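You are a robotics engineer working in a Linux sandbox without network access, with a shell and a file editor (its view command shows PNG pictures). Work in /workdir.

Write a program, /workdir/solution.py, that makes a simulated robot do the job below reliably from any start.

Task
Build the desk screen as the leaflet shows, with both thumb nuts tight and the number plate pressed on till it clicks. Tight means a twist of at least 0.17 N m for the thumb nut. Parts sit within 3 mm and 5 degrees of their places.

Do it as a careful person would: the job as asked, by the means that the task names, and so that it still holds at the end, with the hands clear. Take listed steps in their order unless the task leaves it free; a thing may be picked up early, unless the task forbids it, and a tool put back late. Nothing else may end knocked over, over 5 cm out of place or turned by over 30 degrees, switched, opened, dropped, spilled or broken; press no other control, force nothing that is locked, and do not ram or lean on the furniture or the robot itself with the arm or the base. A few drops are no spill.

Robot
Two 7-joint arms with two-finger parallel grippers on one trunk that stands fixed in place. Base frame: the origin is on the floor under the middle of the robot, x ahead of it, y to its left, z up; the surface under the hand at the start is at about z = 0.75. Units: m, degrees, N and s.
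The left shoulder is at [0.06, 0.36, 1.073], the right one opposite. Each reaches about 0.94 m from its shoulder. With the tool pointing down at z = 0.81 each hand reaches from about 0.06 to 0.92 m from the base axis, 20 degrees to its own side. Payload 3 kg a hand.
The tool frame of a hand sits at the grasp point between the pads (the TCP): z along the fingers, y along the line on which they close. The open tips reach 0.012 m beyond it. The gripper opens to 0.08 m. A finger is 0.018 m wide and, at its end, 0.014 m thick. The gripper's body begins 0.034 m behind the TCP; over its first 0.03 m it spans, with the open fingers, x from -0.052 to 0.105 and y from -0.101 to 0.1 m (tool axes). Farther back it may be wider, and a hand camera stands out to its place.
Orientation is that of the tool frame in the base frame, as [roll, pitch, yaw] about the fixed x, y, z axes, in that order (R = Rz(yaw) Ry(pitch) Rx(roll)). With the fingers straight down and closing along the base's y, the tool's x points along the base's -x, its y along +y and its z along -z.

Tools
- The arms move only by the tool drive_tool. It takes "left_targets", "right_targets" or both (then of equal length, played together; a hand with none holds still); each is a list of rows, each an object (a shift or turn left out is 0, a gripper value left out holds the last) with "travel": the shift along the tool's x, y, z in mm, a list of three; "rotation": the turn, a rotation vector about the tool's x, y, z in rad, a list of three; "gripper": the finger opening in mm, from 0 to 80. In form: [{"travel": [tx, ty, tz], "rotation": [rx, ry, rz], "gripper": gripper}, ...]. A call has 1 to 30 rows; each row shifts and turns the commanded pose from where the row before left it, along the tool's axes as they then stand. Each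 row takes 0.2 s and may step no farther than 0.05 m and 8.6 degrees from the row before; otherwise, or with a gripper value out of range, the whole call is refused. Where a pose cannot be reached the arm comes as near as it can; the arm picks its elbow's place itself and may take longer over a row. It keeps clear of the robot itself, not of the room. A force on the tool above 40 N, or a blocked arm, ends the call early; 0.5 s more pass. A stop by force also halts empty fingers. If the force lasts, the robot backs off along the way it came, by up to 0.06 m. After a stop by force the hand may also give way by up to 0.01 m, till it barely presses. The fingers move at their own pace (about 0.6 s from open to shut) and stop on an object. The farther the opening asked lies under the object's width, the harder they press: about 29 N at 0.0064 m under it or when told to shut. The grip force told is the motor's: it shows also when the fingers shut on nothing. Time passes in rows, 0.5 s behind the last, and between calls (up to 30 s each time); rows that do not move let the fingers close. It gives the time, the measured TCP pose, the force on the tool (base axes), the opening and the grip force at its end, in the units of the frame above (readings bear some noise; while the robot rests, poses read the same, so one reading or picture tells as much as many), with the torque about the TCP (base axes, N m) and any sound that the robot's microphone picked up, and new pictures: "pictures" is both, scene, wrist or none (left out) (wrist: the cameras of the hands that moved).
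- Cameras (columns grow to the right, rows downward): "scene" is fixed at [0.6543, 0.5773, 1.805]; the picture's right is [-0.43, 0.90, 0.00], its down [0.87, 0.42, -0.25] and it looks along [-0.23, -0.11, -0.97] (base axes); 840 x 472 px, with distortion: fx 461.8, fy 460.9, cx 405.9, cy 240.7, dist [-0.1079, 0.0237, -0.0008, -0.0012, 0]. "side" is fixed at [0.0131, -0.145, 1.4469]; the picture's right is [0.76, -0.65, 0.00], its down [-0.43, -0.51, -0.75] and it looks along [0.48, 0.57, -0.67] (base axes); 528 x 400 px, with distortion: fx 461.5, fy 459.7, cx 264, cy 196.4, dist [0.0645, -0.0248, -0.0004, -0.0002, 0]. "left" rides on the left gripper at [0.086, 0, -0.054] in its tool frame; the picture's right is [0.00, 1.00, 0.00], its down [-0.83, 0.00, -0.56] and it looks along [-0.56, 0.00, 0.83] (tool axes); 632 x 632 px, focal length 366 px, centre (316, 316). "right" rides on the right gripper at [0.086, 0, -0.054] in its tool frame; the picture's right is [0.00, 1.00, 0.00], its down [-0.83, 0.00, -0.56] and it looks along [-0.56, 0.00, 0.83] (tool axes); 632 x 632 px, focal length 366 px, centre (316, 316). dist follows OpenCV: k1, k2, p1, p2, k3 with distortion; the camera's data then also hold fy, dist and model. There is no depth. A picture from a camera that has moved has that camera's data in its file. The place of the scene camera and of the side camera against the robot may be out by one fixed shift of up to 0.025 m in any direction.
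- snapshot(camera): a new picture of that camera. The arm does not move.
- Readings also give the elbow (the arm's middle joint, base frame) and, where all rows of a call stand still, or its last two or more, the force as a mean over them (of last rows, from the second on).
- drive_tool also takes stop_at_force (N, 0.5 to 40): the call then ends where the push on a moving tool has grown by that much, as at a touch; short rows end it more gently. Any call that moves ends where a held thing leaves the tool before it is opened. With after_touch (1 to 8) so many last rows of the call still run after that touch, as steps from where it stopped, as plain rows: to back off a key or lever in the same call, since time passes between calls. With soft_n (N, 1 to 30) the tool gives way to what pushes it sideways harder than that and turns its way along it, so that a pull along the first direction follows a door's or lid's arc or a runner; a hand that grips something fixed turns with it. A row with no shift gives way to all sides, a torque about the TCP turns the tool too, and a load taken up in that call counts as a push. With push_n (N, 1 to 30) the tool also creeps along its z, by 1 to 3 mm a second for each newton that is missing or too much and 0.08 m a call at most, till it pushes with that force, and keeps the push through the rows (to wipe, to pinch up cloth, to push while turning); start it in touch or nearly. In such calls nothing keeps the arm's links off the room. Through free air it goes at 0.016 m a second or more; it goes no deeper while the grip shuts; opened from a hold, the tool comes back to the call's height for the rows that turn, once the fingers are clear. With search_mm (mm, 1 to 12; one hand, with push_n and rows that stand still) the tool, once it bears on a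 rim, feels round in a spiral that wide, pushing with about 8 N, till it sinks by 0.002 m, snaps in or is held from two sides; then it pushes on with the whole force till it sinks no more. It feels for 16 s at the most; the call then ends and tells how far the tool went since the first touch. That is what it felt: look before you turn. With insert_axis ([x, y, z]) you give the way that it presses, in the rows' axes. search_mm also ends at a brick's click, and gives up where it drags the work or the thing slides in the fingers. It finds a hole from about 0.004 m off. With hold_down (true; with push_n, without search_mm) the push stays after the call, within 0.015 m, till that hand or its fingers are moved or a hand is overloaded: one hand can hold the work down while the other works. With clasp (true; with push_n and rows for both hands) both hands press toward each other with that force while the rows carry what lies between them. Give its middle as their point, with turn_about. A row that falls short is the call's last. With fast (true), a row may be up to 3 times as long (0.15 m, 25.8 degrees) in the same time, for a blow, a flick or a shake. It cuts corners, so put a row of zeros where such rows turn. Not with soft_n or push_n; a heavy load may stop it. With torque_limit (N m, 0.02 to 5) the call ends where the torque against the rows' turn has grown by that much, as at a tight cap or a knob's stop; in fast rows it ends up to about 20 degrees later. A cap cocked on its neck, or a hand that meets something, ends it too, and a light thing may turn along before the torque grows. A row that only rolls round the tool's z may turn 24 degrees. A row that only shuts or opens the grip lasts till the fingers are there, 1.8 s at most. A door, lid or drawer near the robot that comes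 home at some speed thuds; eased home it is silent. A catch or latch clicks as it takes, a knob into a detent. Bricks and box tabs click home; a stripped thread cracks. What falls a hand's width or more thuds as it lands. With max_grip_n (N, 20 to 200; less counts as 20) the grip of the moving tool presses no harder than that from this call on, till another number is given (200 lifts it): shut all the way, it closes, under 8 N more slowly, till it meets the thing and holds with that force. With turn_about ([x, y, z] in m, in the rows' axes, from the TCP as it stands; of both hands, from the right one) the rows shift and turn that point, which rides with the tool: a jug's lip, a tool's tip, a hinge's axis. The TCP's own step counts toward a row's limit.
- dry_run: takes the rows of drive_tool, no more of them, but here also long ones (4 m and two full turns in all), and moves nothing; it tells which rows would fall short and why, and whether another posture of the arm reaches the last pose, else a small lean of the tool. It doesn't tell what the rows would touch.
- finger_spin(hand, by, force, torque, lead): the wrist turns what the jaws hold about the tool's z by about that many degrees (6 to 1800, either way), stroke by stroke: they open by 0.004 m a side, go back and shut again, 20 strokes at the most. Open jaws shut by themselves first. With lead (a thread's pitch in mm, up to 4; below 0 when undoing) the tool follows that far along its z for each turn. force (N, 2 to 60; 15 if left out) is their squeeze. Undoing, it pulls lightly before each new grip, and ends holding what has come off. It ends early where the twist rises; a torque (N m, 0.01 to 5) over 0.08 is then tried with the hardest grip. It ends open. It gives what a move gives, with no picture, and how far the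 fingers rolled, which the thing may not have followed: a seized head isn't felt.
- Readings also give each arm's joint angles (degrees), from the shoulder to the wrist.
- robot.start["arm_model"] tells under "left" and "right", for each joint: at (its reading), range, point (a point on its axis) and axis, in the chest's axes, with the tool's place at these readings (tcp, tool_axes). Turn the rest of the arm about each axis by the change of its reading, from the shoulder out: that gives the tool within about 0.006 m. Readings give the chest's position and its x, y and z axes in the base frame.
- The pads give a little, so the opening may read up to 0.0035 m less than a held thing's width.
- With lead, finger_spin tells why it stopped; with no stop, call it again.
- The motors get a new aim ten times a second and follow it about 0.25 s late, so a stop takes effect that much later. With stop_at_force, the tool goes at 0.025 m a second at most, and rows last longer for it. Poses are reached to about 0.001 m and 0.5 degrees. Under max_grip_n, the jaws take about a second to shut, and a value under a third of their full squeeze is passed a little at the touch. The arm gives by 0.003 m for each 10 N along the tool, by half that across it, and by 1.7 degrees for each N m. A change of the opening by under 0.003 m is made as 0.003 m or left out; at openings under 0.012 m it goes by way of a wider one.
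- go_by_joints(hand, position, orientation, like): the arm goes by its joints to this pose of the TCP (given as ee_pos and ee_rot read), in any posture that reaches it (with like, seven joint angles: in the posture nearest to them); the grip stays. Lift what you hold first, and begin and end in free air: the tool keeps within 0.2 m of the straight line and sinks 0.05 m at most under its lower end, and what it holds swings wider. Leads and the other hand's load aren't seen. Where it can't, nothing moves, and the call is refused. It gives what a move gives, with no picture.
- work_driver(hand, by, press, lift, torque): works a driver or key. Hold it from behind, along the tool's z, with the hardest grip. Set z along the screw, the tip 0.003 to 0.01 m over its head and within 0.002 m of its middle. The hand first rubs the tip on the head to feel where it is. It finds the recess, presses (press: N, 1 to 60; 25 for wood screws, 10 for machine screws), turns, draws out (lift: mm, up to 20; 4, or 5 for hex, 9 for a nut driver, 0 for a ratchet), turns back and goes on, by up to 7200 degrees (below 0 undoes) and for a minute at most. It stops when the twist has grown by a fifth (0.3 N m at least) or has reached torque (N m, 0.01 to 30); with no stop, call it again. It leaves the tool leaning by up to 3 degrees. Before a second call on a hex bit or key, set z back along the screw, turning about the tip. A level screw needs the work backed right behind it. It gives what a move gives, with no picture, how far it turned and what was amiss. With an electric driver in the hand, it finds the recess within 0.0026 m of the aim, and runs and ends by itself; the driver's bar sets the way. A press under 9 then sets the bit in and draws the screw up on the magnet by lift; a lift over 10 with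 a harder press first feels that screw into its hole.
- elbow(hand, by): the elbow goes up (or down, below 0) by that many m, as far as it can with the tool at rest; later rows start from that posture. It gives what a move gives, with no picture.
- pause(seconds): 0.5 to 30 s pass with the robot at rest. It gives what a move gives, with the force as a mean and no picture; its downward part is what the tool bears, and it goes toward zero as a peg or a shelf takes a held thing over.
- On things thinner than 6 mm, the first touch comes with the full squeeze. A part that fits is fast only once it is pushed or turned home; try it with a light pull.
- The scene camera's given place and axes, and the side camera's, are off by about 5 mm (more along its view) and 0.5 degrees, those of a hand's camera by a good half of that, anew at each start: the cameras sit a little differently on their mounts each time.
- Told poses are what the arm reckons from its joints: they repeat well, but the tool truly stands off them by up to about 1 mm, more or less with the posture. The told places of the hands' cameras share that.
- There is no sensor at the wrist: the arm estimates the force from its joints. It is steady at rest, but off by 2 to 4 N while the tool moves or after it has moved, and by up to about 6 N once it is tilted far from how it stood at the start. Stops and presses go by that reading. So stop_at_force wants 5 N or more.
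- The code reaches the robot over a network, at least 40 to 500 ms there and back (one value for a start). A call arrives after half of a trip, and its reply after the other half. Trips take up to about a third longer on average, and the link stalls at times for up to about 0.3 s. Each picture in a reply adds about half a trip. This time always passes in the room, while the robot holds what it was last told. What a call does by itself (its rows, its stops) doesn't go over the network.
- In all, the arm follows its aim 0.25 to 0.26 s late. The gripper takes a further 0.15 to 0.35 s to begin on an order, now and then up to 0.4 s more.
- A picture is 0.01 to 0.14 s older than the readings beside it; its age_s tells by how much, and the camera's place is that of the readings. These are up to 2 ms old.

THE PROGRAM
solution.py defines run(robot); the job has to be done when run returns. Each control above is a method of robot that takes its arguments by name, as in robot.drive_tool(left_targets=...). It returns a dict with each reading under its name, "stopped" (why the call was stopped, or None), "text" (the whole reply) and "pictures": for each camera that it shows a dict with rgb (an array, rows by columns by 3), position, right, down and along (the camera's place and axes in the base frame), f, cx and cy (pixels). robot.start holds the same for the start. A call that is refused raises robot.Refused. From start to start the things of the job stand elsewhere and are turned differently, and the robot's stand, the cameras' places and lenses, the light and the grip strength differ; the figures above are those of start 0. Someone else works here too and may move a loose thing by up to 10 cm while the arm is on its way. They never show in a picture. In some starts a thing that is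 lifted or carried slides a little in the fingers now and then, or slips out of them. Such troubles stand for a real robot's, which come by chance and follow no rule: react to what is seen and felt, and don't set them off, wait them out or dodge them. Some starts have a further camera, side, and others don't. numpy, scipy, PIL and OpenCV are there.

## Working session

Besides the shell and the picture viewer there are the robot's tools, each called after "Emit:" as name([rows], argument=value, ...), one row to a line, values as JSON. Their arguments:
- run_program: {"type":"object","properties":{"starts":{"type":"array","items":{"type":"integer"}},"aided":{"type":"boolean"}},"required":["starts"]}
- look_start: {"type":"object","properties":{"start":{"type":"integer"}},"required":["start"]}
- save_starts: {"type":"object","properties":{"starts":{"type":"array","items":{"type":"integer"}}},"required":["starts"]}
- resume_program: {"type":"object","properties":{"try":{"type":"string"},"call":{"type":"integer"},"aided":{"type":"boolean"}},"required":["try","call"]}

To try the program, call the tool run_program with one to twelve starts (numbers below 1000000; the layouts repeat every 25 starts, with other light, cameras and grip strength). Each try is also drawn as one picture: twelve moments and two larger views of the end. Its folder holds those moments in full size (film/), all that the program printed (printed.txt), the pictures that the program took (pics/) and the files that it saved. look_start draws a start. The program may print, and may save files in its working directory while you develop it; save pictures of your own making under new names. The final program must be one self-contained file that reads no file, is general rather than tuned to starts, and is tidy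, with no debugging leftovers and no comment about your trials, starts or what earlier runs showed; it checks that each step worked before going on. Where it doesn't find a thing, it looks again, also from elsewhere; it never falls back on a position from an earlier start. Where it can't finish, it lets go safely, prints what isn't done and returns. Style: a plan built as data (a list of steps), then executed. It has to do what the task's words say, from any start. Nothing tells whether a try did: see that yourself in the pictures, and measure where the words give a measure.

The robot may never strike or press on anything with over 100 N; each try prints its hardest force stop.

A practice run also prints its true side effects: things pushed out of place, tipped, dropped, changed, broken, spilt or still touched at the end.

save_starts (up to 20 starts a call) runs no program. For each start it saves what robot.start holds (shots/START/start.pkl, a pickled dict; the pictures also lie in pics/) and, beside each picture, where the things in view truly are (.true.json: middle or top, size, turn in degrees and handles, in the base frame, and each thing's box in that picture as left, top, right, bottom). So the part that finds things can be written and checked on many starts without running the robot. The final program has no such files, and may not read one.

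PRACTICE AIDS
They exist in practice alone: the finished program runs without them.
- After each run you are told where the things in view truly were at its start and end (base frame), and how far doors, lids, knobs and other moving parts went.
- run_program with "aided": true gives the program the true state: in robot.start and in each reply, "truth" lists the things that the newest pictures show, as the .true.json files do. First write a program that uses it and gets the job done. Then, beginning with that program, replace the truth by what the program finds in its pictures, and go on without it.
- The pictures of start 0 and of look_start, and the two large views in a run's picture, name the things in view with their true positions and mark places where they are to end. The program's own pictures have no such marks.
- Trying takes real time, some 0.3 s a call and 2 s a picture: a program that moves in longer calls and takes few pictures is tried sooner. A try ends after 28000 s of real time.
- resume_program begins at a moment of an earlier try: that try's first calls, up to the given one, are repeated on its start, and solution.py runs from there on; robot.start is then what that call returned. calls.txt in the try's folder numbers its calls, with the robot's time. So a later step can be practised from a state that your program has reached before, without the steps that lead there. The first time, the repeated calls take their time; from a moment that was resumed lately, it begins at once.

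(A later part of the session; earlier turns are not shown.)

```bash
cd /workdir && cat src/d_* src/e_*
```

```text
# ---------------------------------------------------------------- seeing

class View:
    """A picture with the place that it was taken from."""

    def __init__(self, picture, arm=None, tools=None, opening=0.0):
        self.arm, self.tools, self.opening = arm, tools or {}, opening
        self.focal = vec(picture['f'], picture.get('fy', picture['f']))
        self.centre = vec(picture['cx'], picture['cy']) - 0.5
        image = np.ascontiguousarray(picture['rgb'][..., :3])
        if picture.get('dist') is not None:
            lens = np.array([[self.focal[0], 0, self.centre[0]], [0, self.focal[1], self.centre[1]], [0, 0, 1]])
            image = cv2.undistort(image, lens, np.array(picture['dist'], float))
        self.image = image.astype(np.float32) * np.float32(150 / max(np.percentile(image, 90), 1))
        axes = np.array([picture['right'], picture['down'], picture['along']], float).T
        self.told = Pose(1000 * np.array(picture['position']), Rotation.from_matrix(axes).as_matrix())
        self.shift, self.error, self.rivals = Pose(), np.zeros(6), []
        rows, columns = np.mgrid[20:image.shape[0] - 20:25, 20:image.shape[1] - 20:25]
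        spots = np.c_[columns.ravel(), rows.ravel()]
        self.grain = max(0.5, np.percentile(self.contrast(spots, np.tile((1.0, 0), (len(spots), 1)), 2)[1], 40))

    def camera(self, riding=False):
        """The camera's pose; riding: as it stands to things in the hand."""
        if self.arm is None:
            return self.told
        camera = self.tools[self.arm.hand] @ self.arm.mount
        return camera if riding else self.shift @ camera.stepped(self.error)

    def place_of(self, part):
        return self.tools[part.holder.hand] @ part.pose if part.holder else part.pose

    def pixels(self, local):
        return local[:, :2] / np.maximum(local[:, 2:], 1e-3) * self.focal + self.centre

    def inside(self, local, border=6):
        uv, (height, width) = self.pixels(local), self.image.shape[:2]
        return (local[:, 2] > 20) & (uv > border).all(1) & (uv < (width - border, height - border)).all(1)

    def contrast(self, pixels, normals, reach):
        """The picture's gradient across each edge point, at offsets of up to reach pixels."""
        offsets = np.arange(-reach - 3, reach + 3.01, 0.5)
        along = normals[:, ::-1] * (-1, 1)
        profile = 0
        for k in (-1.5, 0, 1.5):
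            at = (pixels[:, None] + k * along[:, None] + offsets[None, :, None] * normals[:, None]).astype(np.float32)
            profile = profile + cv2.remap(self.image, at, None, cv2.INTER_CUBIC, borderMode=cv2.BORDER_REPLICATE) / 3
        slope = gaussian_filter1d(profile, 1.2, axis=1, order=1)
        return offsets[4:-4], 2 * np.sqrt((slope ** 2).mean(2))[:, 4:-4]

    def clearness(self, contrast):
        """From 0 for the picture's grain to 1 for a plain edge."""
        return np.clip((contrast / self.grain - 2) / 4, 0, 1)

    @cached_property
    def wood(self):
        """From 0 to 1: how much each pixel has the colour of the boards."""
        smooth = cv2.GaussianBlur(self.image, (0, 0), 1.0) + 6
        redness = np.log(smooth[..., 0] / smooth[..., 1])
        lit = smooth[..., 1] > 60
        return np.clip((redness - np.median(redness[lit]) - 0.09) / 0.08, 0, 1)

    def plan(self, image, corner, size, scale, height):
        """An image of this view drawn as a map of the level plane at that height, and where it is known."""
        rows, columns = np.mgrid[:size[1], :size[0]]
        ground = np.c_[corner[:2] + scale * np.c_[columns.ravel(), rows.ravel()], np.full(rows.size, height)]
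        local = self.camera().inv(ground)
        known = self.inside(local)
        if self.arm:
            mount = self.arm.mount
            known[known] = ~hand_blind(round(self.opening)).hides(mount.p, mount(local[known]), grow=1.5)
        at = np.clip(self.pixels(local), -10, 5000).reshape(size[1], size[0], 2).astype(np.float32)
        return cv2.remap(image, at, None, cv2.INTER_LINEAR), known.reshape(size[1], size[0])


class Outline:
    """The edge points of a part that a view should show, and how they move in it with the poses."""

    def __init__(self, view, part, others):
        self.view = view
        self.riding = part.holder is not None and part.holder is view.arm
        camera, pose = view.camera(self.riding), view.place_of(part)
        in_camera = camera.inv @ pose
        points, tangents = part.shape.edges(in_camera.inv.p)
        local = in_camera(points)
        keep = view.inside(local)
        for other in {part, *others}:
            if keep.any() and other.pose is not None:
                to_other = view.place_of(other).inv @ camera
                keep[keep] = ~other.shape.hides(to_other.p, to_other(local[keep]), -0.1 if other is part else 0.3)
        if view.arm and part.name != 'pads':
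            mount = view.arm.mount
            keep[keep] = ~hand_blind(round(view.opening)).hides(mount.p, mount(local[keep]), grow=0.8)
        for hand, tool in view.tools.items():
            if view.arm is None or hand != view.arm.hand:
                to_hand = tool.inv @ camera
                opening = part.width if part.holder else 80
                keep[keep] = ~hand_shape(opening).hides(to_hand.p, to_hand(local[keep]), 1.0)
        run = view.pixels(in_camera(points + 0.1 * tangents)) - view.pixels(local)
        keep &= np.linalg.norm(run, axis=1) > 0.025 * view.focal[0] / np.maximum(local[:, 2], 1)
        self.points, self.local = points[keep], local[keep]
        self.pixels, self.normals = view.pixels(self.local), unit(run[keep])[:, ::-1] * (-1, 1)
        depth, across = self.local[:, 2:], self.normals * view.focal
        slope = np.c_[across / depth, -(across * self.local[:, :2]).sum(1, keepdims=True) / depth ** 2]
        own = slope @ in_camera.R
        self.by_part = np.c_[own, np.radians(np.cross(self.points - pivot_of(part), own))]
        self.by_camera = -np.c_[slope, np.radians(np.cross(self.local, slope))]

    def __len__(self):
        return len(self.points)

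    def unclaimed(self, offsets):
        """For each point and offset: 1, or less where an edge of another part is due."""
        claimed = np.zeros((len(self), len(offsets)))
        for rival in self.view.rivals:
            apart = rival.pixels[None] - self.pixels[:, None]
            across = (apart * self.normals[:, None]).sum(2)
            beside = ((apart ** 2).sum(2) - across ** 2 < 64) & (np.abs(across) < offsets[-1] + 3)
            i, j = np.nonzero(beside & (np.abs(self.normals @ rival.normals.T) > 0.97))
            np.maximum.at(claimed, i, np.exp(-((offsets - across[i, j, None]) / 1.8) ** 4))
        return 1 - 0.85 * claimed

    def match(self, reach):
        """For each point the offset of the nearest edge in the picture, and how clear that edge is."""
        offsets, contrast = self.view.contrast(self.pixels, self.normals, reach)
        mid, before, after = contrast[:, 1:-1], contrast[:, :-2], contrast[:, 2:]
        free = self.unclaimed(offsets[1:-1])
        liking = free * np.minimum(mid, 12 * self.view.grain) * np.exp(-0.5 * (offsets[1:-1] / (0.6 * reach)) ** 2)
        liking[(mid <= before) | (mid < after)] = 0
        best = np.arange(len(self)), liking.argmax(1)
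        a, b, c = before[best], mid[best], after[best]
        offset = offsets[1:-1][best[1]] + np.clip(0.25 * (a - c) / np.minimum(a - 2 * b + c, -1e-6), -0.5, 0.5)
        return offset, self.view.clearness(b) * free[best] * (liking[best] > 0)


def pivot_of(part):
    """The point of a part that it turns about: where it is held, else where it stands."""
    return part.pose.inv.p if part.holder else np.zeros(3)


def outlines(views, part, others):
    return [o for o in (Outline(view, part, others) for view in views) if len(o) >= 4]


def expectation(part, views):
    """The pose that a part's support or the pads give it, and how firmly (mm and degrees, along its own axes)."""
    if part.holder:
        across = 0.4 if any(view.arm is part.holder for view in views) else 1e-3
        return part.pose, vec(4, across, 4, across, 4, across)
    return part.upright, vec(5, 5, 0.6, part.lean, min(part.lean, 0.3), 5)


def slide(views, part, others, span):
    """Tries all steps of the part within span (mm and degrees) and takes the one that lies best on the edges."""
    seen = outlines(views, part, others)
    if not seen:
        return
    slopes = np.concatenate([o.by_part for o in seen])
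    sharpness = np.percentile(np.abs(slopes), 90, axis=0)
    counts = np.minimum(np.ceil(np.array(span) * sharpness / 1.2), 14).astype(int)
    steps = np.array(list(itertools.product(*(np.linspace(-s, s, 2 * n + 1) * (n > 0) for s, n in zip(span, counts)))))
    score = -0.02 * len(slopes) * ((steps / np.maximum(span, 1e-6)) ** 2).sum(1)
    for o in seen:
        shifts = steps @ o.by_part.T
        reach = int(min(np.abs(shifts).max() + 2, 60))
        offsets, contrast = o.view.contrast(o.pixels, o.normals, reach)
        fit = gaussian_filter1d(np.tanh(contrast / (10 * o.view.grain)) * o.unclaimed(offsets), 1.0, axis=1)
        index = np.clip(np.rint((shifts - offsets[0]) * 2).astype(int), 0, len(offsets) - 1)
        score += fit[np.arange(len(o)), index] @ rarity(o.by_part, slopes)
    part.pose = part.pose.stepped(steps[score.argmax()], pivot_of(part))


def rarity(slopes, among):
    """Weights that let the few edges across a long part count beside the many along it."""
    share = unit(among[:, :3]) ** 2
    return unit(slopes[:, :3]) ** 2 @ (1 / np.sqrt(3 * share.mean(0) + 0.05))


def refine(views, parts, others, reaches=(3, 2.5, 2, 1.5), calibrate=None):
    """Least squares of the parts' poses on the edges; with calibrate, of that arm's camera mount too."""
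    priors = [(p.pose, np.full(6, 1e-3)) if p.name == 'pads' else expectation(p, views) for p in parts]
    size = 6 * (len(parts) + len(views) + 1)
    for reach in reaches:
        normal, pull = np.zeros((size, size)), np.zeros(size)
        for (i, part), (j, view) in itertools.product(enumerate(parts), enumerate(views, len(parts))):
            o = Outline(view, part, others)
            if len(o) < 4:
                continue
            offset, clear = o.match(reach)
            weight = 2.0 * clear / (1 + (offset / (0.3 * reach)) ** 2)
            slopes = np.zeros((len(o), size))
            slopes[:, 6 * i:6 * i + 6] = o.by_part
            slopes[:, 6 * j:6 * j + 6] = 0 if o.riding else o.by_camera
            slopes[:, -6:] = o.by_camera if calibrate else 0
            normal += slopes.T @ (slopes * weight[:, None])
            pull += slopes.T @ (weight * offset)
        now = [*(p.pose.step_from(mean, pivot_of(p)) for p, (mean, _) in zip(parts, priors)),
               *(view.error for view in views), calibrate.mount.step_from(CAMERA) if calibrate else np.zeros(6)]
        spread = [*(s for _, s in priors), *[np.repeat((0.15, 0.03), 3)] * len(views), np.repeat((3.0, 0.35), 3)]
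        firmness = np.concatenate(spread) ** -2.0
        steps = np.linalg.solve(normal + np.diag(firmness), pull - firmness * np.concatenate(now)).reshape(-1, 6)
        for part, step in zip(parts, steps):
            part.pose = part.pose.stepped(step, pivot_of(part))
        for view, step in zip(views, steps[len(parts):]):
            view.error = view.error + step
        if calibrate:
            calibrate.mount = calibrate.mount.stepped(steps[-1])
    for view in views:
        view.error = view.error * (len(views) > 1)


def support(views, part, others, axes=(0, 1)):
    """The share of the part's edges that the pictures bear out, along the worst of those axes (or of all seen)."""
    found, wanted = np.zeros(3), np.zeros(3)
    for o in outlines(views, part, others):
        offset, clear = o.match(2.5)
        share = unit(o.by_part[:, :3]) ** 2
        found += (np.minimum(2 * clear, 1) * np.exp(-(offset / 1.1) ** 4)) @ share
        wanted += share.sum(0)
    return (found / (wanted + 1.0))[list(axes) or wanted >= min(8.0, wanted.max())].min()


def locate(views, part, others, span=(4, 4, 0, 0, 0, 1.5), axes=(0, 1)):
    """Fits a part that lies near its believed pose, and tells how well the pictures bear that out."""
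    for view in views:
        view.rivals = [o for other in others if other is not part for o in outlines([view], other, others)]
    slide(views, part, others, span)
    refine(views, [part], others)
    for view in views:
        view.rivals = []
    return support(views, part, others, axes)


def peaks(scores, corner, scale, yaws, count, apart):
    """The best separate places in a stack of score maps, one map a yaw: (score, x, y, yaw)."""
    best, which = scores.max(0), scores.argmax(0)
    found = []
    for _ in range(count):
        row, column = np.unravel_index(best.argmax(), best.shape)
        found.append((best[row, column], corner[0] + scale * column, corner[1] + scale * row, yaws[which[row, column]]))
        cv2.circle(best, (int(column), int(row)), int(apart / scale), -1e9, -1)
    return found


def wooden_boards(views, low, high, scale=5.0):
    """Likely places of the two boards between the corners low and high, by their colour."""
    size = np.ceil((high - low) / scale).astype(int) + 1
    wood, known = np.zeros(size[::-1], np.float32), np.zeros(size[::-1], bool)
    for view in views:
        colour, shown = view.plan(view.wood, low, size, scale, TABLE + BOARD_TOP)
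        wood, known = np.maximum(wood, colour * shown), known | shown
    evidence = (wood - 0.25 * known).astype(np.float32)
    half = int(215 / scale)
    y, x = scale * np.mgrid[-half:half + 1, -half:half + 1]
    yaws, scores = np.arange(-90, 90, 3.0), []
    for a in np.radians(yaws):
        beyond = np.maximum(np.abs(x * np.cos(a) + y * np.sin(a)) - 163, np.abs(y * np.cos(a) - x * np.sin(a)) - 81)
        mask = np.where(beyond < 0, 1.0, np.where(beyond < 25, -1.0, 0)) / (beyond < 0).sum()
        scores.append(cv2.filter2D(evidence, -1, mask.astype(np.float32), borderType=cv2.BORDER_CONSTANT))
    return [p[1:] for p in peaks(np.array(scores), low, scale, yaws, 4, 200) if p[0] > 0.04]


def likely_places(view, shape, floor, around, radius, count=4):
    """Likely places of an upright shape within radius of a point, by its edges as seen from above."""
    reach = shape.ball[1]
    scale = 2.0 if reach > 100 else 1.0
    level = (np.abs(shape.tangents[:, 2]) < 0.1) & (shape.points[:, 2] > 3)
    level &= ~shape.hides(vec(0, 0, 1e5), shape.points + 0.3 * EZ)
    points, tangents = shape.points[level], shape.tangents[level]
    weights = rarity(tangents, tangents)
    half, wide = int(reach / scale) + 2, int(radius / scale)
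    corner = around[:2] - scale * (half + wide)
    yaws = [0.0] if shape is NUT else np.arange(-90, 270 if shape is POST else 90, min(6.0, 200 / reach * scale))
    scores = np.zeros((len(yaws), 2 * wide + 1, 2 * wide + 1), np.float32)
    heights = np.rint(points[:, 2] / 4)
    for height in np.unique(heights):
< truncated lines 278-287 >
..., 2 * half + 1, 2), np.float32)
            np.add.at(template, (spot[:, 1], spot[:, 0]), -np.c_[np.cos(angle), np.sin(angle)] * weights[at, None])
            scores[k] += cv2.matchTemplate(field, template, cv2.TM_CCORR)
    return [flat(x, y, floor, yaw) for _, x, y, yaw in peaks(scores, corner + scale * half, scale, yaws, count, 12)]


def calibrate_by_pads(view):
    """Sets a hand camera's mount from where its picture shows the finger pads."""
    arm = view.arm
    pads = Part('pads', pad_outline(view.opening), pose=Pose(), holder=arm)
    for span in (9, 1.5):
        slide([view], pads, [], (span, span, span, 0, 0, 0))
        arm.mount, pads.pose = pads.pose.inv @ arm.mount, Pose()
    refine([view], [pads], [], calibrate=arm)
    return support([view], pads, [], (1,))


# ---------------------------------------------------------------- moving

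class Trouble(Exception):
    """Something did not go as planned."""


def heading(tool):
    """The tool's turn about the vertical: 0 where its camera looks ahead."""
    return np.degrees(np.arctan2(-tool.R[0, 1], tool.R[1, 1]))


def pointing(yaw, pitch=0.0):
    """Fingers down, turned by yaw; pitch turns the camera's view farther downward."""
    return turn(EZ, yaw) @ turn(EY, pitch) @ DOWN.R


class Arm:
    """One arm: its readings, its reach and its moves."""

    CRUISE = TABLE + 265
    MARGIN = 18.0
    GIRTH = 62.0    # radius of the wrist and the forearm

    def __init__(self, cell, hand):
        self.cell, self.hand = cell, hand
        self.side = 1 if hand == 'left' else -1
        self.shoulder = vec(60, 360 * self.side, 1073)
        self.mount, self.calibrated, self.last_view = CAMERA, False, None
        self.held, self.gape = None, 80.0
        self.aim, self.readings_of_aim = self.pose, 0

    @property
    def pose(self):
        reading = self.cell.reading
        return Pose(1000 * np.array(reading[self.hand + '_ee_pos']),
                    Rotation.from_euler('xyz', reading[self.hand + '_ee_rot'], degrees=True).as_matrix())

    @property
    def opening(self):
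        return 1000 * self.cell.reading[self.hand + '_grip_width']

    @property
    def force(self):
        return np.array(self.cell.reading[self.hand + '_force'])

    @property
    def other(self):
        return self.cell.arms[HANDS[self.hand == 'left']]

    @property
    def parking(self):
        """Where the hand waits: high up, on its own side of the work."""
        return Pose((345, self.side * max(500, self.side * self.cell.middle[1] + 300), 1150), pointing(0))

    @property
    def forearm(self):
        wrist = self.aim((0, 0, -207))
        along = unit(1000 * np.array(self.cell.reading[self.hand + '_elbow']) - wrist)
        across = unit(np.cross(EZ, along))
        return FOREARM, Pose(wrist, np.c_[across, np.cross(along, across), along])

    def bodies(self, tool, opening=None):
        """The shapes and poses of the hand and of what it holds."""
        hand = hand_shape(round(self.opening if opening is None else opening)), tool
        return [hand, (self.held.shape, tool @ self.held.pose)] if self.held else [hand]

    def bearing(self, point):
        return np.degrees(np.arctan2(point[1] - self.shoulder[1], point[0] - self.shoulder[0]))

    def swing(self, tool):
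        """The tool's turn against the arm, counted within the range of the last joint."""
        middle = -45 * self.side
        return middle + wrap(heading(tool) - self.bearing(tool.p) - middle)

    def wrist(self, tool):
        """The point where the forearm ends."""
        axis, behind = tool.R[:, 2], tool((0, 0, -207))
        back = self.shoulder - behind
        return behind + 88 * unit(back - axis * (back @ axis))

    def stretch(self, tool):
        return np.linalg.norm(self.shoulder - self.wrist(tool))

    def limb(self, tool):
        """Points along the middle of the wrist and of the forearm with its side plate, with the elbow up."""
        wrist, stretch = self.wrist(tool), self.stretch(tool)
        back = (self.shoulder - wrist) / stretch
        left = unit(np.cross(back, EZ))
        rise = 12 + np.degrees(np.arccos(min(1.0, (stretch ** 2 + 393 ** 2 - 327 ** 2) / (2 * 393 * stretch))))
        forearm = np.linspace(wrist, wrist + 240 * turn(left, rise) @ back, 13)
        return np.r_[np.linspace(tool((0, 0, -207)), wrist, 5), forearm, forearm - 70 * self.side * left]

    def ease(self, tool):
        """Roughly how many mm a pose lies inside the arm's limits."""
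        stretch = self.stretch(tool)
        return min(715 - stretch, stretch - 200, 2 * (156 - abs(self.swing(tool) + 45 * self.side)))

    def drawn_in(self, tool, most):
        """The pose, moved toward the shoulder till it stretches the arm by no more than most."""
        for _ in range(3):
            tool = tool.shifted(max(0.0, self.stretch(tool) - most) * unit((self.shoulder - tool.p) * (1, 1, 0)))
        return tool

    def limb_room(self, tool, things):
        """How near the wrist and the forearm would come to those shapes at their poses."""
        limb = self.limb(tool)
        if limb[:, 2].min() > self.CRUISE + 120:
            return np.inf
        return min((shape.distance(pose.inv(limb)) for shape, pose in things), default=np.inf) - self.GIRTH

    def room(self, tool, opening=None, ignore=()):
        """How near the arm, the hand and what it holds would come to anything else."""
        bodies = self.bodies(tool, opening)
        things = [(p.shape, p.pose) for p in self.cell.standing() if p not in ignore]
        gaps = [self.limb_room(tool, things), *(pose(shape.points)[:, 2].min() - TABLE for shape, pose in bodies)]
        if self.other not in ignore:
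            things += [*self.other.bodies(self.other.aim), self.other.forearm]
        return min(*gaps, *(gap(*body, *thing) for body in bodies for thing in things))

    def overhang(self, tool):
        """How far what the hand holds would stand out into unknown surroundings; they are freer higher up."""
        points = (tool @ self.held.pose)(self.held.shape.points) if self.held else tool.p[None]
        return (self.cell.outside(points) - np.where(points[:, 2] > self.CRUISE + 10, 90, 15)).max()

    def between(self, a, b, step=45.0, eased=True):
        """Poses from a to b, no more than step apart, turning the way that the wrist can."""
        sweep = self.swing(b) + self.bearing(b.p) - self.swing(a) - self.bearing(a.p)
        lean = rotvec(turn(EZ, -sweep) @ b.R @ a.R.T)
        rows = max(np.linalg.norm(b.p - a.p) / step, (abs(sweep) + np.linalg.norm(lean)) / 8)
        t = np.linspace(0, 1, int(np.ceil(rows * (1.5 if eased else 1) + 1e-6)) + 1)[1:]
        return [Pose(a.p + s * (b.p - a.p), turn(EZ, s * sweep) @ turn(lean, s) @ a.R)
                for s in (t * t * (3 - 2 * t) if eased else t)]

    def reckon_anew(self):
        self.aim, self.readings_of_aim = self.pose, 0

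    def call(self, rows, **options):
        """One call of drive_tool; tells why it stopped, if it did."""
        stopped = self.cell.note(self.cell.robot.drive_tool(**{self.hand + '_targets': rows}, **options))['stopped']
        if stopped or 'push_n' in options:
            self.reckon_anew()
        for arm in self.cell.arms.values():
            told = arm is self and 'left the tool' in (stopped or '')
            if arm.held and (told or arm.opening < max(arm.held.width - 5, 2)):
                part = arm.part_with()
                part.pose, part.strayed = part.upright, True
                raise Trouble(f'the {part.name} slipped out of the fingers')
        return stopped

    def part_with(self):
        """Takes note that the held part is no longer in the hand."""
        part, self.held = self.held, None
        part.pose, part.holder = self.pose @ part.pose, None
        return part

    def follow(self, poses, opening=None, picture=False, **options):
        """Drives through the poses; tells why it stopped short, if it did."""
        rows = []
        for pose in poses:
            step = pose.step_from(self.aim)
            rows.append({'travel': step[:3].tolist(), 'rotation': np.radians(step[3:]).tolist()})
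            self.aim = pose
        if opening is not None:
            rows[0]['gripper'] = self.gape = float(opening)
        for first in range(0, len(rows), 30):
            wanted = {'pictures': 'wrist'} if picture and first + 30 >= len(rows) else {}
            stopped = self.call(rows[first:first + 30], **options, **wanted)
            if stopped:
                return stopped
        return None

    def glide(self, poses, **options):
        """Drives through free air and comes to rest; the readings there correct the reckoned aim."""
        stopped = self.follow([*poses, poses[-1], poses[-1]], **options)
        if stopped:
            raise Trouble(f'the {self.hand} arm was stopped: {stopped}')
        miss = self.pose.minus(self.aim)
        self.readings_of_aim += 1
        far = np.linalg.norm(miss[:3]) > 2.5
        self.aim = self.aim.nudged(miss * (1 if far else max(0.3, 1 / (self.readings_of_aim + 0.3))))
        if np.linalg.norm(miss[:3]) > 15:
            raise Trouble(f'the {self.hand} arm cannot reach its aim')

    def route(self, goal):
        """The shortest of some ways over or round the things between here and the goal."""
        start = self.aim
        across = goal.p - start.p
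        distance, aside = np.linalg.norm(across[:2]), unit(np.cross(EZ, across))
        low = max(start.p[2], goal.p[2], self.CRUISE if distance > 150 and not self.held else 0)
        ways = itertools.product((0, 15, 35, 60, 90, 130, 170, 210, 250), (0, 60, -60, 120, -120, 180, -180))
        most = max(700.0, self.stretch(start), self.stretch(goal))
        comfort = lambda poses: min(min(self.ease(p), 20 - self.overhang(p)) for p in poses)
        best = None
        for up, out in sorted(ways, key=lambda way: way[0] + 0.5 * abs(way[1])):
            a, b = (p.raised(low + up - p.p[2]) for p in (start, goal))
            level = [a, *self.between(a, b, 30)]
            shares = [np.linalg.norm(p.p - a.p) / max(distance, 1) for p in level]
            level = [self.drawn_in(p.shifted(out * np.sin(np.pi * s) * aside), most) for p, s in zip(level, shares)]
            legs = self.between(start, a, 30), self.between(b, goal, 20)
            legs = [[self.drawn_in(p, most) for p in leg] for leg in legs]
            if np.linalg.norm(np.diff([p.p for p in level], axis=0), axis=1).max() > 48:
                continue
            slanted = [p for leg, end in zip(legs, (start, goal)) for p in leg if np.linalg.norm((p.p - end.p)[:2]) > 3]
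            if any(self.room(p) < self.MARGIN for p in level) or any(self.room(p) < 8 for p in slanted):
                continue
            if best is None or comfort(level) > best[0]:
                best = comfort(level), [*legs[0], *level[1:], *legs[1]]
            if best[0] >= min(15, comfort((start, goal))) - 1:
                break
        if best is None:
            raise Trouble(f'the {self.hand} arm finds no clear way')
        return best[1]

    def travel(self, goal, **options):
        if np.linalg.norm((goal.p - self.aim.p)[:2]) > 30:
            self.cell.make_way(self)
        self.glide(self.route(goal), **options)

    def park(self):
        """Goes to where it waits; from a tight spot it first draws back without turning."""
        try:
            way = self.route(self.parking)
        except Trouble:
            self.glide(self.route(self.aim.shifted(150 * unit((self.parking.p - self.aim.p) * (1, 1, 0)))))
            way = self.route(self.parking)
        self.glide(way)

    def square_up(self, tool):
        """High over a pose, turns the arm into the upright plane in which its forearm's room is reckoned."""
        high = self.drawn_in(tool.raised(self.CRUISE + 60 - tool.p[2]), 690)
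        self.travel(high)
        q = self.cell.reading[self.hand + '_joint angles']
        like = -self.side * self.bearing(high.p), abs(q[1]) / 2, 0, q[3], 0, q[5], self.side * self.swing(high)
        with suppress(self.cell.robot.Refused):
            self.cell.note(self.cell.robot.go_by_joints(
                hand=self.hand, position=(high.p / 1000).tolist(), like=[float(angle) for angle in like],
                orientation=Rotation.from_matrix(high.R).as_euler('xyz', degrees=True).tolist()))
        self.reckon_anew()

    def look(self, goal=None, opening=None):
        """Takes a picture with the hand's camera, from goal or from where it is."""
        if goal is None:
            self.follow([self.aim], picture=True)
        else:
            self.travel(goal, opening=opening, picture=True)
        return self.view()

    def view(self):
        cell = self.cell
        reply = cell.reading if self.hand in cell.reading.get('pictures', {}) else cell.robot.snapshot(camera=self.hand)
        tools = {hand: arm.pose for hand, arm in cell.arms.items()}
        self.last_view = View(reply['pictures'][self.hand], self, tools, self.opening)
        return self.last_view

    def settle(self, goal, points, tolerance, tries=7):
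        """Approaches goal again and again until those points of the tool frame lie over where they should."""
        for attempt in range(tries):
            miss = np.linalg.norm((self.pose(points) - goal(points))[:, :2], axis=1).max()
            if miss < tolerance * (1 + 0.15 * attempt) and abs(self.pose.p[2] - goal.p[2]) < 1:
                return
            detour = goal.nudged(vec(1.5 * (-1) ** attempt, 1.5, 6, 0.3, 0.3, 0.5 * (-1) ** (attempt // 2)))
            self.glide([*self.between(self.aim, detour, 10), detour, goal.raised(3), goal.raised(1), goal])

    def feel(self, goal, force=7.0, **options):
        """Goes straight to goal, slowly over the last mm; tells whether it met something on the way."""
        length = np.linalg.norm(goal.p - self.aim.p)
        near = goal.shifted(unit(self.aim.p - goal.p) * min(10, length))
        poses = [*self.between(self.aim, near, 12, eased=False), *self.between(near, goal, 1.5, eased=False)]
        return bool(self.follow(poses, stop_at_force=force, **options))

    def grip(self, opening):
        self.gape = opening or self.gape
        self.call([{'gripper': float(opening)}])

    def twist(self, degrees, step=15.0, **options):
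        """Rolls the tool clockwise, as seen from above; tells why it stopped, if it did."""
        row = {'rotation': [0, 0, np.radians(step * np.sign(degrees))]}
        stopped = self.call([row] * round(abs(degrees) / step), **options)
        self.reckon_anew()
        return stopped

    def rise(self):
        """Goes straight up, gently, until the hand and what it holds are clear of everything."""
        for up in range(0, 260, 10):
            if self.room(self.aim.raised(up)) > self.MARGIN or self.ease(self.aim.raised(up + 10)) < -10:
                break
        if up:
            self.feel(self.aim.raised(up), 15)
```

```bash
cd /workdir && cat src/f_* src/g_*
```

```text
# ---------------------------------------------------------------- the table and what is on it

class Cell:
    """The robot and what it knows of the table."""

    SURE = 0.45

    def __init__(self, robot):
        self.robot, self.reading = robot, robot.start
        self.parts = new_kit()
        self.arms = {hand: Arm(self, hand) for hand in HANDS}
        self.foot = self.parts['foot']
        self.boards = [self.parts['fittings board'], self.parts['panel stand']]
        self.middle, self.sounds, self.retries = np.zeros(3), [], 0

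    def note(self, reply):
        self.reading = reply
        if reply.get('heard'):
            self.sounds.append(reply['heard'])
        return reply

    def known(self):
        return [p for p in self.parts.values() if p.pose is not None]

    def standing(self):
        return [p for p in self.known() if not p.holder]

    def like(self, shape):
        return [p for p in self.parts.values() if p.shape is shape]

    def carried_by(self, base):
        """The parts that go along when a board or the foot is moved."""
        if base is self.foot:
            return [p for p in self.standing() if p.fitted]
        return [p for p in self.parts.values() if p.board == base.name and not (p.holder or p.fitted or p.strayed)]

    def base_of(self, part):
        return self.foot if part.fitted else self.parts.get(part.board, part)

    def ground(self, point):
        """The height of the board or the table under a point."""
        spot = vec(*point[:2], TABLE + BOARD_TOP / 2)[None]
        return TABLE + BOARD_TOP * any(board.shape.contains(board.pose.inv(spot))[0] for board in self.boards)

    def outside(self, points):
        """How far each point lies outside the area between the shoulders, the boards and the foot."""
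        corners = [p[:2] for arm in self.arms.values() for p in (arm.shoulder, arm.parking.p)]
        for base in (self.foot, *self.boards):
            if base.pose is not None:
                corners += list(base.pose(list(itertools.product(*base.shape.boxes[0])))[:, :2])
        sides = ConvexHull(corners).equations
        return (points[:, :2] @ sides[:, :2].T + sides[:, 2]).max(1)

    def make_way(self, mover):
        """Parks the other arm."""
        for arm in self.arms.values():
            if arm is not mover and np.linalg.norm(arm.aim.p - arm.parking.p) > 30:
                arm.park()

    def nearest_arm(self, point):
        return min(self.arms.values(), key=lambda arm: np.linalg.norm(point[:2] - arm.shoulder[:2]))

    def calibrated_arm(self, point):
        """The arm with a measured camera that reaches a point best."""
        def merit(arm):
            ease = arm.ease(Pose((*point[:2], TABLE + 240), pointing(arm.bearing(point))))
            return min(ease, 20) - 0.01 * np.linalg.norm(arm.aim.p - point)

        return max((arm for arm in self.arms.values() if arm.calibrated), key=merit)

    def overview(self, point, arm=None, yaw=0.0):
        """A picture of the table round a point, from well above."""
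        arm = arm or self.nearest_arm(point)
        yaw += arm.bearing(point)
        choices = []
        for pitch, back in ((20, 120), (10, 160), (0, 200), (0, 260), (-10, 320), (20, 40), (30, 0)):
            R = pointing(yaw, pitch)
            camera = vec(*point[:2], TABLE + 410) - turn(EZ, yaw) @ vec(back, 0, 0)
            choices.append(Pose(camera - R @ CAMERA.p, R))
        return arm.look(max(choices, key=lambda tool: min(arm.ease(tool), 25)), None if arm.held else 80)

    def in_sight(self, arm, tool, part, spots):
        """The share of a part's edges round the least visible of those spots that the camera would see."""
        trial = copy.copy(arm.last_view)
        trial.opening, trial.shift = arm.opening if arm.held else 80, Pose()
        trial.tools = {arm.hand: tool, arm.other.hand: arm.other.aim}
        shown = Outline(trial, part, self.known()).points
        near = lambda points, spot: (np.linalg.norm(points - spot, axis=1) < 30).sum()
        return min(near(shown, spot) / near(part.shape.points, spot) for spot in spots)

    def vantage(self, arm, yaws, part, spots):
        """A tool pose, if possible with one of those headings, that shows spots on a part from near by."""
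        middle, half = part.pose(np.mean(spots, 0)), np.linalg.norm(spots[0] - spots[-1]) / 2
        outward = arm.bearing(middle) + vec(0, 30, -30, 60, -60)
        stances = [*itertools.product((25, 65, 110, 160), (0, 45, -45, 80, -80), yaws, [0]),
                   *itertools.product((65, 160, 230, 300), [0], outward, (0, -20))]
        best = None
        for back, side, yaw, pitch in stances:
            cost = 0.3 * (back + abs(side)) + 40 * (yaw not in yaws) + abs(pitch) / 4
            if best and cost > best[0]:
                continue
            R, camera = pointing(yaw, pitch), vec(-back - 0.7 * half, side, max(130, 0.6 * back) + 0.6 * half)
            tool = Pose(middle + turn(EZ, yaw) @ camera - R @ CAMERA.p, R)
            while arm.room(tool, None if arm.held else 80) < arm.MARGIN + 2 and cost < 200:
                tool, cost = tool.raised(10), cost + 3
            cost += 300 * max(0.0, 0.55 - self.in_sight(arm, tool, part, spots))
            cost += 10 * max(0.0, 12 - arm.ease(tool)) + 2 * max(0.0, arm.overhang(tool) - (0 if arm.held else 50))
            if best is None or cost < best[0]:
                best = cost, tool
        return best[1]

    def lookout(self, arm, part, spots):
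        """A tool pose from which an arm's camera sees spots on a part in the other hand from the side, or None."""
        pose = part.holder.aim @ part.pose
        choices = []
        for yaw, distance, dip in itertools.product(range(0, 360, 12), (280, 340, 410), (20, 35)):
            R = pointing(yaw, dip - 51)
            tool = Pose(pose(np.mean(spots, 0)) - distance * turn(EZ, yaw) @ turn(EY, dip) @ EX - R @ CAMERA.p, R)
            askew = abs(wrap(yaw - pose.yaw - 90, 180))
            cost = 0.2 * distance + 0.025 * askew ** 2 + 0.2 * max(0, abs(arm.swing(tool)) - 60)
            choices.append((cost + 5 * max(0.0, 40 - arm.ease(tool)) + max(0.0, self.outside(tool.p[None])[0]), tool))
        best = None
        for cost, tool in sorted(choices, key=lambda choice: choice[0]):
            if best and cost > best[0]:
                break
            holder = part.holder
            aside = np.cross(unit((holder.aim.p - holder.shoulder) * (1, 1, 0)), tool.p - holder.aim.p)[2] * arm.side
            if aside > 60 and arm.ease(tool) > 5 and arm.room(tool, 80) > 55:
                cost += 300 * max(0.0, 0.5 - self.in_sight(arm, tool, part, spots))
                if best is None or cost < best[0]:
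                    best = cost, tool

    def as_one(self, base):
        """A base with all that it carries as a single part, and the other things."""
        members = [base, *self.carried_by(base)]
        group = Group([(p.shape, base.pose.inv @ p.pose) for p in members])
        return Part(base.name, group, pose=base.pose, floor=base.floor), [p for p in self.known() if p not in members]

    def orient(self, view):
        """Corrects a picture's viewpoint by the screen that it shows; tells whether that is still in its place."""
        screen, others = self.as_one(self.foot)
        screen.lean = 0.2
        mark = locate([view], screen, others, (5, 5, 3, 0, 0, 0.7))
        view.shift = self.foot.pose @ screen.pose.inv
        return mark > self.SURE and np.linalg.norm(screen.pose.p - self.foot.pose.p) < 6

    def lay_out(self, board, pose):
        """Puts a board's parts where they belong on it."""
        board.pose = pose
        for part in self.carried_by(board):
            part.pose, part.floor = pose @ part.home, TABLE + part.home.p[2]

    def weigh_board(self, view, board, guess):
        """Fits a board near a guess and tells how well the picture shows it with its parts."""
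        self.lay_out(board, guess)
        whole, others = self.as_one(board)
        for span in ((14, 14, 0, 0, 0, 4), (3, 3, 0, 0, 0, 1)):
            slide([view], whole, others, span)
        refine([view], [whole], others, (3, 2))
        self.lay_out(board, whole.pose)
        marks = [support([view], board, self.known())] * 2
        for part in self.carried_by(board):
            slide([view], part, self.known(), (2.5, 2.5, 0, 0, 0, 0))
            marks.append(support([view], part, self.known()))
        return np.mean(marks)

    def identify_board(self, view, around, boards):
        """Finds which of the boards, if any, a picture shows near a point."""
        places = wooden_boards([view], around - 320, around + 320)
        places = [p for p in places if np.linalg.norm(p[:2] - around) < 160][:1]
        before = self.state()
        best = 0.6, before
        for (x, y, yaw), board, flip in itertools.product(places, boards, (0, 180)):
            if board.pose is not None and abs(wrap(yaw + flip - board.pose.yaw)) > 90:
                continue
            mark = self.weigh_board(view, board, flat(x, y, TABLE, yaw + flip))
            if mark > best[0]:
                best = mark, self.state()
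            self.restore(before)
        self.restore(best[1])
        return best[1] is not before

    def state(self):
        return {part: (part.pose, part.floor) for part in self.parts.values()}

    @staticmethod
    def restore(state):
        for part, (pose, floor) in state.items():
            part.pose, part.floor = pose, floor

    def identify(self, view, part, floors, around, radius, expected=()):
        """Searches a picture for a part where it may be expected, and upright at one of those heights near a point."""
        trial, others = copy.copy(part), [p for p in self.known() if p is not part]
        if part is self.foot and self.carried_by(part):
            trial, others = self.as_one(part)
        guesses = [pose for floor in floors for pose in likely_places(view, part.shape, floor, around, radius)]
        guesses = [pose for pose in guesses if abs(self.ground(pose.p) - pose.p[2]) < 1]
        best = self.SURE + (0 if part is self.foot else 0.2 - 0.03 * self.retries), None, None
        for guess in (*expected, *guesses):
            trial.pose, trial.floor = guess, guess.p[2]
            mark = locate([view], trial, others, (5, 4, 0, 0, 0, 1.5)) + 0.15 * (guess in expected)
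            rivals = [p for p in others if (p.shape is part.shape if guess in expected else p not in self.boards)]
            if mark > best[0] and all(gap(part.shape, trial.pose, p.shape, p.pose) > 0.5 for p in rivals):
                best = mark, trial.pose, trial.floor
        if best[1] is not None:
            self.move_to(part, best[1])
            part.floor = best[2]
        return best[1] is not None

    def move_to(self, base, pose):
        """Takes note that a thing stands elsewhere, with all that it carries."""
        if base is self.foot and base.pose is not None:
            pose = pose @ flat(0, 0, 0, 180 * (abs(wrap(pose.yaw - base.pose.yaw)) > 90))
            for part in self.carried_by(base):
                part.pose = pose @ base.pose.inv @ part.pose
        base.pose = pose

    def fixed_views(self, reply):
        return [View(picture) for name, picture in reply['pictures'].items() if name not in HANDS]

    def survey(self):
        """Finds both boards and the foot."""
        views = self.fixed_views(self.reading)
        for arm in self.arms.values():
            views.append(arm.view())
            calibrate_by_pads(views[-1])
        for arm in self.arms.values():
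            arm.glide(arm.between(arm.aim, arm.aim.raised(max(0, TABLE + 340 - arm.aim.p[2]))))
        for sweep in ([], [(520, 600), (520, -300)], [(650, 150), (400, 150), (520, -650)]):
            if sweep:
                self.make_way(None)
                views = self.fixed_views(self.robot.snapshot(camera='scene')) + [self.overview(vec(*p)) for p in sweep]
            for x, y, _ in wooden_boards(views, vec(150, -950), vec(1150, 1150))[:3]:
                missing, spot = [b for b in self.boards if b.pose is None], vec(x, y)
                if missing and all(np.linalg.norm(b.pose.p[:2] - spot) > 180 for b in self.boards if b not in missing):
                    self.identify_board(self.overview(spot), spot, missing)
            if all(board.pose is not None for board in self.boards):
                break
        else:
            raise Trouble('the boards with the parts are not to be seen')
        self.middle = (self.boards[0].pose.p + self.boards[1].pose.p) / 2
        outward = unit(np.cross(self.boards[1].pose.p - self.middle, EZ))
        for out, yaw in ((0, 0), (120, 0), (-80, 30), (50, -40)):
            spot = self.middle + out * outward
            if self.identify(self.overview(spot, yaw=yaw), self.foot, [TABLE], spot, 200):
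                return
        raise Trouble('the foot is not to be seen')

    def calibrate(self, arm):
        """Measures how the camera sits on the hand, from the finger pads and a board seen from three sides."""
        if arm.calibrated:
            return
        board = min(self.boards, key=lambda b: np.linalg.norm(b.pose.p - arm.shoulder))
        parts, views = [board, *self.carried_by(board)], []
        for swing, back in ((-55, 60), (0, 110), (55, 60)):
            choices = []
            for more in (0, 50, 100, 150):
                R = pointing(arm.bearing(board.pose.p) + swing, 10)
                camera = board.pose.p + back * unit(R[:, 0] * (1, 1, 0)) + 320 * EZ
                camera += more * unit((arm.shoulder - camera) * (1, 1, 0))
                choices.append(Pose(camera - R @ CAMERA.p, R))
            views.append(arm.look(max(choices, key=lambda tool: min(arm.ease(tool), 20)), 80))
        pads = Part('pads', pad_outline(arm.opening), pose=Pose(), holder=arm)
        mount = arm.mount
        for part in parts:
            slide(views, part, self.known(), (3, 3, 0, 0, 0, 0.7))
        refine(views, [*parts, pads], self.known(), (4, 3, 2, 1.5), calibrate=arm)
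        arm.calibrated = min(support([view], board, self.known()) for view in views) > self.SURE
        if not arm.calibrated:
            arm.mount, board.strayed = mount, True
            raise Trouble(f'the {board.name} is not where it was')

    def search(self, part):
        """Looks round for a thing that may not be where it was; what has slipped may have fallen into its place."""
        base, around = self.base_of(part), part.pose.p
        for yaw in (0, 40, -40):
            view = self.overview(base.pose.p if part.fitted else around, yaw=yaw + 15 * (self.retries - 1))
            if base is self.foot:
                found = self.identify(view, base, [TABLE], base.pose.p, 150, [base.upright])
            else:
                found = base in self.boards and self.identify_board(view, base.pose.p[:2], [base])
                if part not in self.boards:
                    home = base.upright @ part.home
                    seats = [self.foot.pose @ place for place in part.places if part.shape is not NUT]
                    seats = [seat for seat in seats if np.linalg.norm((seat.p - around)[:2]) < 25]
                    found = self.identify(view, part, [TABLE + BOARD_TOP, TABLE], around, 150, [home, *seats])
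                    part.fitted = found and part.shape is not PLATE and any(part.floor == seat.p[2] for seat in seats)
            if found:
                part.strayed = False
                return
        raise Trouble(f'the {part.name} is not to be seen')

    def measure(self, view, part, span=(4, 4, 0, 0, 0, 1.5), sure=SURE):
        """Measures a part that should be about where it was."""
        was, upright, best = part.pose, part.upright, (-1.0, None)
        for start in (was, *(upright @ flat(0, 0, z, yaw) for z, yaw in ((0, 0), (1, 1.5), (1, -1.5), (-1, 0)))):
            part.pose = start
            best = max(best, (locate([view], part, self.known(), span), part.pose), key=lambda found: found[0])
            if best[0] > 0.6:
                break
        part.pose = best[1]
        if best[0] < sure - 0.03 * self.retries:
            part.pose, part.strayed = was, True
            raise Trouble(f'the {part.name} is not where it was')

    def check(self, view, part):
        """Makes sure that a part has not been moved since it was measured."""
        was = part.pose
        mark = locate([view], part, self.known(), (2, 2, 0, 0, 0, 0.5), axes=(1,))
        shift, part.pose = part.pose.step_from(was), was
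        if mark < 0.42 - 0.05 * self.retries or abs(shift[1]) > 3:
            part.strayed = True
            raise Trouble(f'the {part.name} is not where it was')

    def study(self, arm, yaws, sights):
        """Measures parts from near by; after trouble, from other sides. sights: parts with the spots that matter."""
        yaws = [yaw + (0, 0, 25, -25, 50, -50)[self.retries % 6] for yaw in yaws]
        for part, spots in sights:
            self.measure(arm.look(self.vantage(arm, yaws, part, spots), None if arm.held else 80), part)


# ---------------------------------------------------------------- where the parts belong, and how to reach there

@lru_cache(maxsize=None)
def grips_of(part):
    """Ways to hold a part, as poses of the tool in the part's frame, each with how much it is disliked."""
    if part.shape is NUT:
        return [(flat(0, 0, part.grasp, yaw) @ DOWN, 0) for yaw in range(0, 360, 15)]
    ways, posts = [(0, 0, 0)], []
    if part.shape in PANELS:
        ways = itertools.product((0, -8, 8), (0, -15, 15, -30, 30), [0])
        posts = [flat(0, 0, 0, flip) @ SOCKET for flip in (0, 180)]
    if part.shape is TOP_RAIL:
        ways += [(0, along, 0) for along in (-15, 15, -30, 30)]
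    if part.shape is FOOT:
        ways += [(10, 0, 0), (20, 0, 0), (0, 0, 14)]
    grips = []
    for (pitch, along, up), yaw in itertools.product(ways, (0, 180)):
        height = max(part.grasp + up + 0.15 * abs(pitch), part.height - 28 + max(pitch, -1.9 * pitch))
        grip = Pose((along, 0, height), pointing(yaw, pitch))
        if all(gap(hand_shape(part.width + 14), part.place @ grip, POST, post) > 4 for post in posts):
            grips.append((grip, abs(pitch) + 0.6 * abs(along) + 3 * up))
    return grips


@dataclass
class Transfer:
    """An arm and a grip that take a part to a place on the foot."""
    arm: Arm
    grip: Pose
    place: Pose
    ease: float
    merit: float


def transfers(cell, part, places, foot=None):
    """All ways to take a part to one of the places, those farthest from the arms' limits first."""
    arms, grips = ([part.holder], [(part.pose.inv, 0)]) if part.holder else (cell.arms.values(), grips_of(part))
    found = []
    for arm, (grip, dislike) in itertools.product(arms, grips):
        take = arm.aim if part.holder else part.pose @ grip
        first = min(arm.ease(take), arm.ease(take.raised(50)), 45)
        for place in places:
            put = (foot or cell.foot.pose) @ place @ grip
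            ease = min(first, arm.ease(put), arm.ease(put.raised(part.entry + 40))) if first > -60 else first
            awkward = sum(max(0, abs(arm.swing(tool)) - 80) for tool in (take, put))
            found.append(Transfer(arm, grip, place, ease, ease - dislike - 0.2 * awkward))
    return sorted(found, key=lambda transfer: -transfer.merit)


def open_places(cell, part, foot=None):
    """The places that are left for a part; of two like parts, each gets the one that suits both best."""
    places, twins = part.places, [p for p in cell.like(part.shape) if p is not part]
    if not twins:
        return places
    if twins[0].fitted:
        return [max(places, key=lambda place: np.linalg.norm(cell.foot.pose(place.p) - twins[0].pose.p))]
    merits = [[transfers(cell, p, [place], foot)[0].merit for place in places] for p in (part, twins[0])]
    return [places[max((0, 1), key=lambda i: min(merits[0][i], merits[1][1 - i]))]]


def cramp(part, transfer, foot):
    """How many mm of room the hand or the arm lacks at the pick, beside a screen built on a foot at that pose."""
    arm, tool = transfer.arm, part.pose @ transfer.grip
    room = min(gap(hand_shape(part.width + 14), tool, SCREEN, foot), arm.limb_room(tool, [(SCREEN, foot)]) - 4)
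    return max(0.0, 18 - room) + 6 * np.clip(6 - room, 0, 6)


def best_transfer(cell, part):
    """The best transfer that leaves the hand room at both ends."""
    ways = transfers(cell, part, open_places(cell, part))
    if part.holder:
        return ways[0]
    ways = [way for way in ways if way.ease > -8]
    for way in sorted(ways, key=lambda way: 3 * cramp(part, way, cell.foot.pose) - way.merit):
        room = lambda pose: way.arm.room(pose @ way.grip, part.width + 14, ignore=[part, way.arm.other])
        if room(part.pose) > 1.2 and room(cell.foot.pose @ way.place) > 3.5:
            return way
    part.strayed = True
    raise Trouble(f'neither hand can get at the {part.name}')


def guides_of(cell, part, place):
    """The parts that lead a part to its place, each with the spot on it that does so."""
    if part.shape is POST:
        return [(cell.foot, vec(*place.p[:2], BEAM_TOP))]
    if part.shape is PLATE:
        return [(nut, nut.height * EZ) for nut in cell.like(NUT)]
    posts = sorted(cell.like(POST), key=lambda post: np.linalg.norm(post.pose.p - cell.foot.pose(place.p)))
    spot = vec(GROOVE_X, 0, POST_TOP) if part.shape in PANELS else vec(STUD_X, 0, STUD_TOP)
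    return [(post, spot) for post in (posts[:1] if part.shape is NUT else posts)]


def seat_of(cell, part, place):
    """Where a part has to go, by how its guides really stand."""
    nominal = cell.foot.pose @ place
    points = np.array([guide.pose(spot) for guide, spot in guides_of(cell, part, place)])
    run = points[-1] - points[0]
    askew = wrap(np.degrees(np.arctan2(run[1], run[0])) - nominal.yaw, 180) if len(points) > 1 else 0
    return flat(*points.mean(0)[:2], nominal.p[2], nominal.yaw + askew)


def foot_is_clear(cell, pose, margin):
    return all(gap(FOOT, pose, board.shape, board.pose) > margin for board in cell.boards)


def foot_can_go(cell, arm, grip, goal):
    """Whether an arm can carry the foot, with what stands on it, to goal without touching anything."""
    foot, before = cell.foot, cell.state()
    take = foot.pose @ grip
    for tool in (take, *arm.between(take, goal @ grip, 20)):
        cell.move_to(foot, tool @ grip.inv)
        clear = foot_is_clear(cell, foot.pose, 3) and arm.room(tool, foot.width + 14, ignore=[foot, arm.other]) > 5
        if not clear:
            break
    cell.restore(before)
    return clear


def foot_transfer(cell, goal):
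    """The best way to carry the foot to goal, or None."""
    ways = []
    for arm, (grip, dislike) in itertools.product(cell.arms.values(), grips_of(cell.foot)):
        take, put = cell.foot.pose @ grip, goal @ grip
        ease = min(arm.ease(take), arm.ease(put), 45)
        if ease > 5 and abs(arm.swing(put) - arm.swing(take)) < 90:
            ways.append(Transfer(arm, grip, goal, ease, ease - dislike))
    ways.sort(key=lambda way: -way.merit)
    return next((way for way in ways if foot_can_go(cell, way.arm, way.grip, goal)), None)


def shortfall(cell, part, place, foot, ease):
    """With the foot at that pose: how many mm of that ease, or of room, the best transfer of a part lacks."""
    least = np.inf
    for way in transfers(cell, part, [place], foot):
        if least > max(ease - way.ease, 0):
            least = min(least, max(ease - way.ease, cramp(part, way, foot)))
    return least


def best_foot_shift(cell):
    """The least shift of the foot that leaves the arms reach and room for all parts; None if it is best left."""
    foot, reluctance = cell.foot.pose, 40 + 25 * len(cell.carried_by(cell.foot))
    if not foot_transfer(cell, foot):
        return None
    parts = [p for p in cell.parts.values() if p.place is not None and not p.fitted and p is cell.like(p.shape)[0]]
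    wanted = {p: min(22.0, max(arm.ease(p.pose @ grip) for arm in cell.arms.values() for grip, _ in grips_of(p)[:2]))
              for p in parts}
    corners = list(itertools.product(*FOOT.boxes[0]))
    moves = []
    for x, y, yaw in itertools.product(range(-120, 121, 15), range(-120, 121, 15), range(-60, 61, 6)):
        far = np.hypot(x, y)
        cost = reluctance * (far + abs(yaw) > 0) + far + 1.5 * abs(yaw) + 60 * (far > 46 or abs(yaw) > 26)
        moves.append((cost, flat(foot.p[0] + x, foot.p[1] + y, TABLE, foot.yaw + yaw)))
    best = np.inf, None
    for cost, pose in sorted(moves, key=lambda move: move[0]):
        if cost >= best[0]:
            break
        if cost and (cell.outside(pose(corners)).max() > 8 or not foot_is_clear(cell, pose, 25)):
            continue
        worst = 0.0
        for part in parts:
            lacks = [shortfall(cell, part, place, pose, wanted[part]) for place in part.places]
            worst = max(worst, max(lacks) if len(cell.like(part.shape)) > 1 else min(lacks))
            if cost + 8 * worst >= best[0]:
                break
        else:
            transfer = foot_transfer(cell, pose) if cost else None
            if transfer or not cost:
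                best = cost + 8 * worst, transfer
    return best[1]
```

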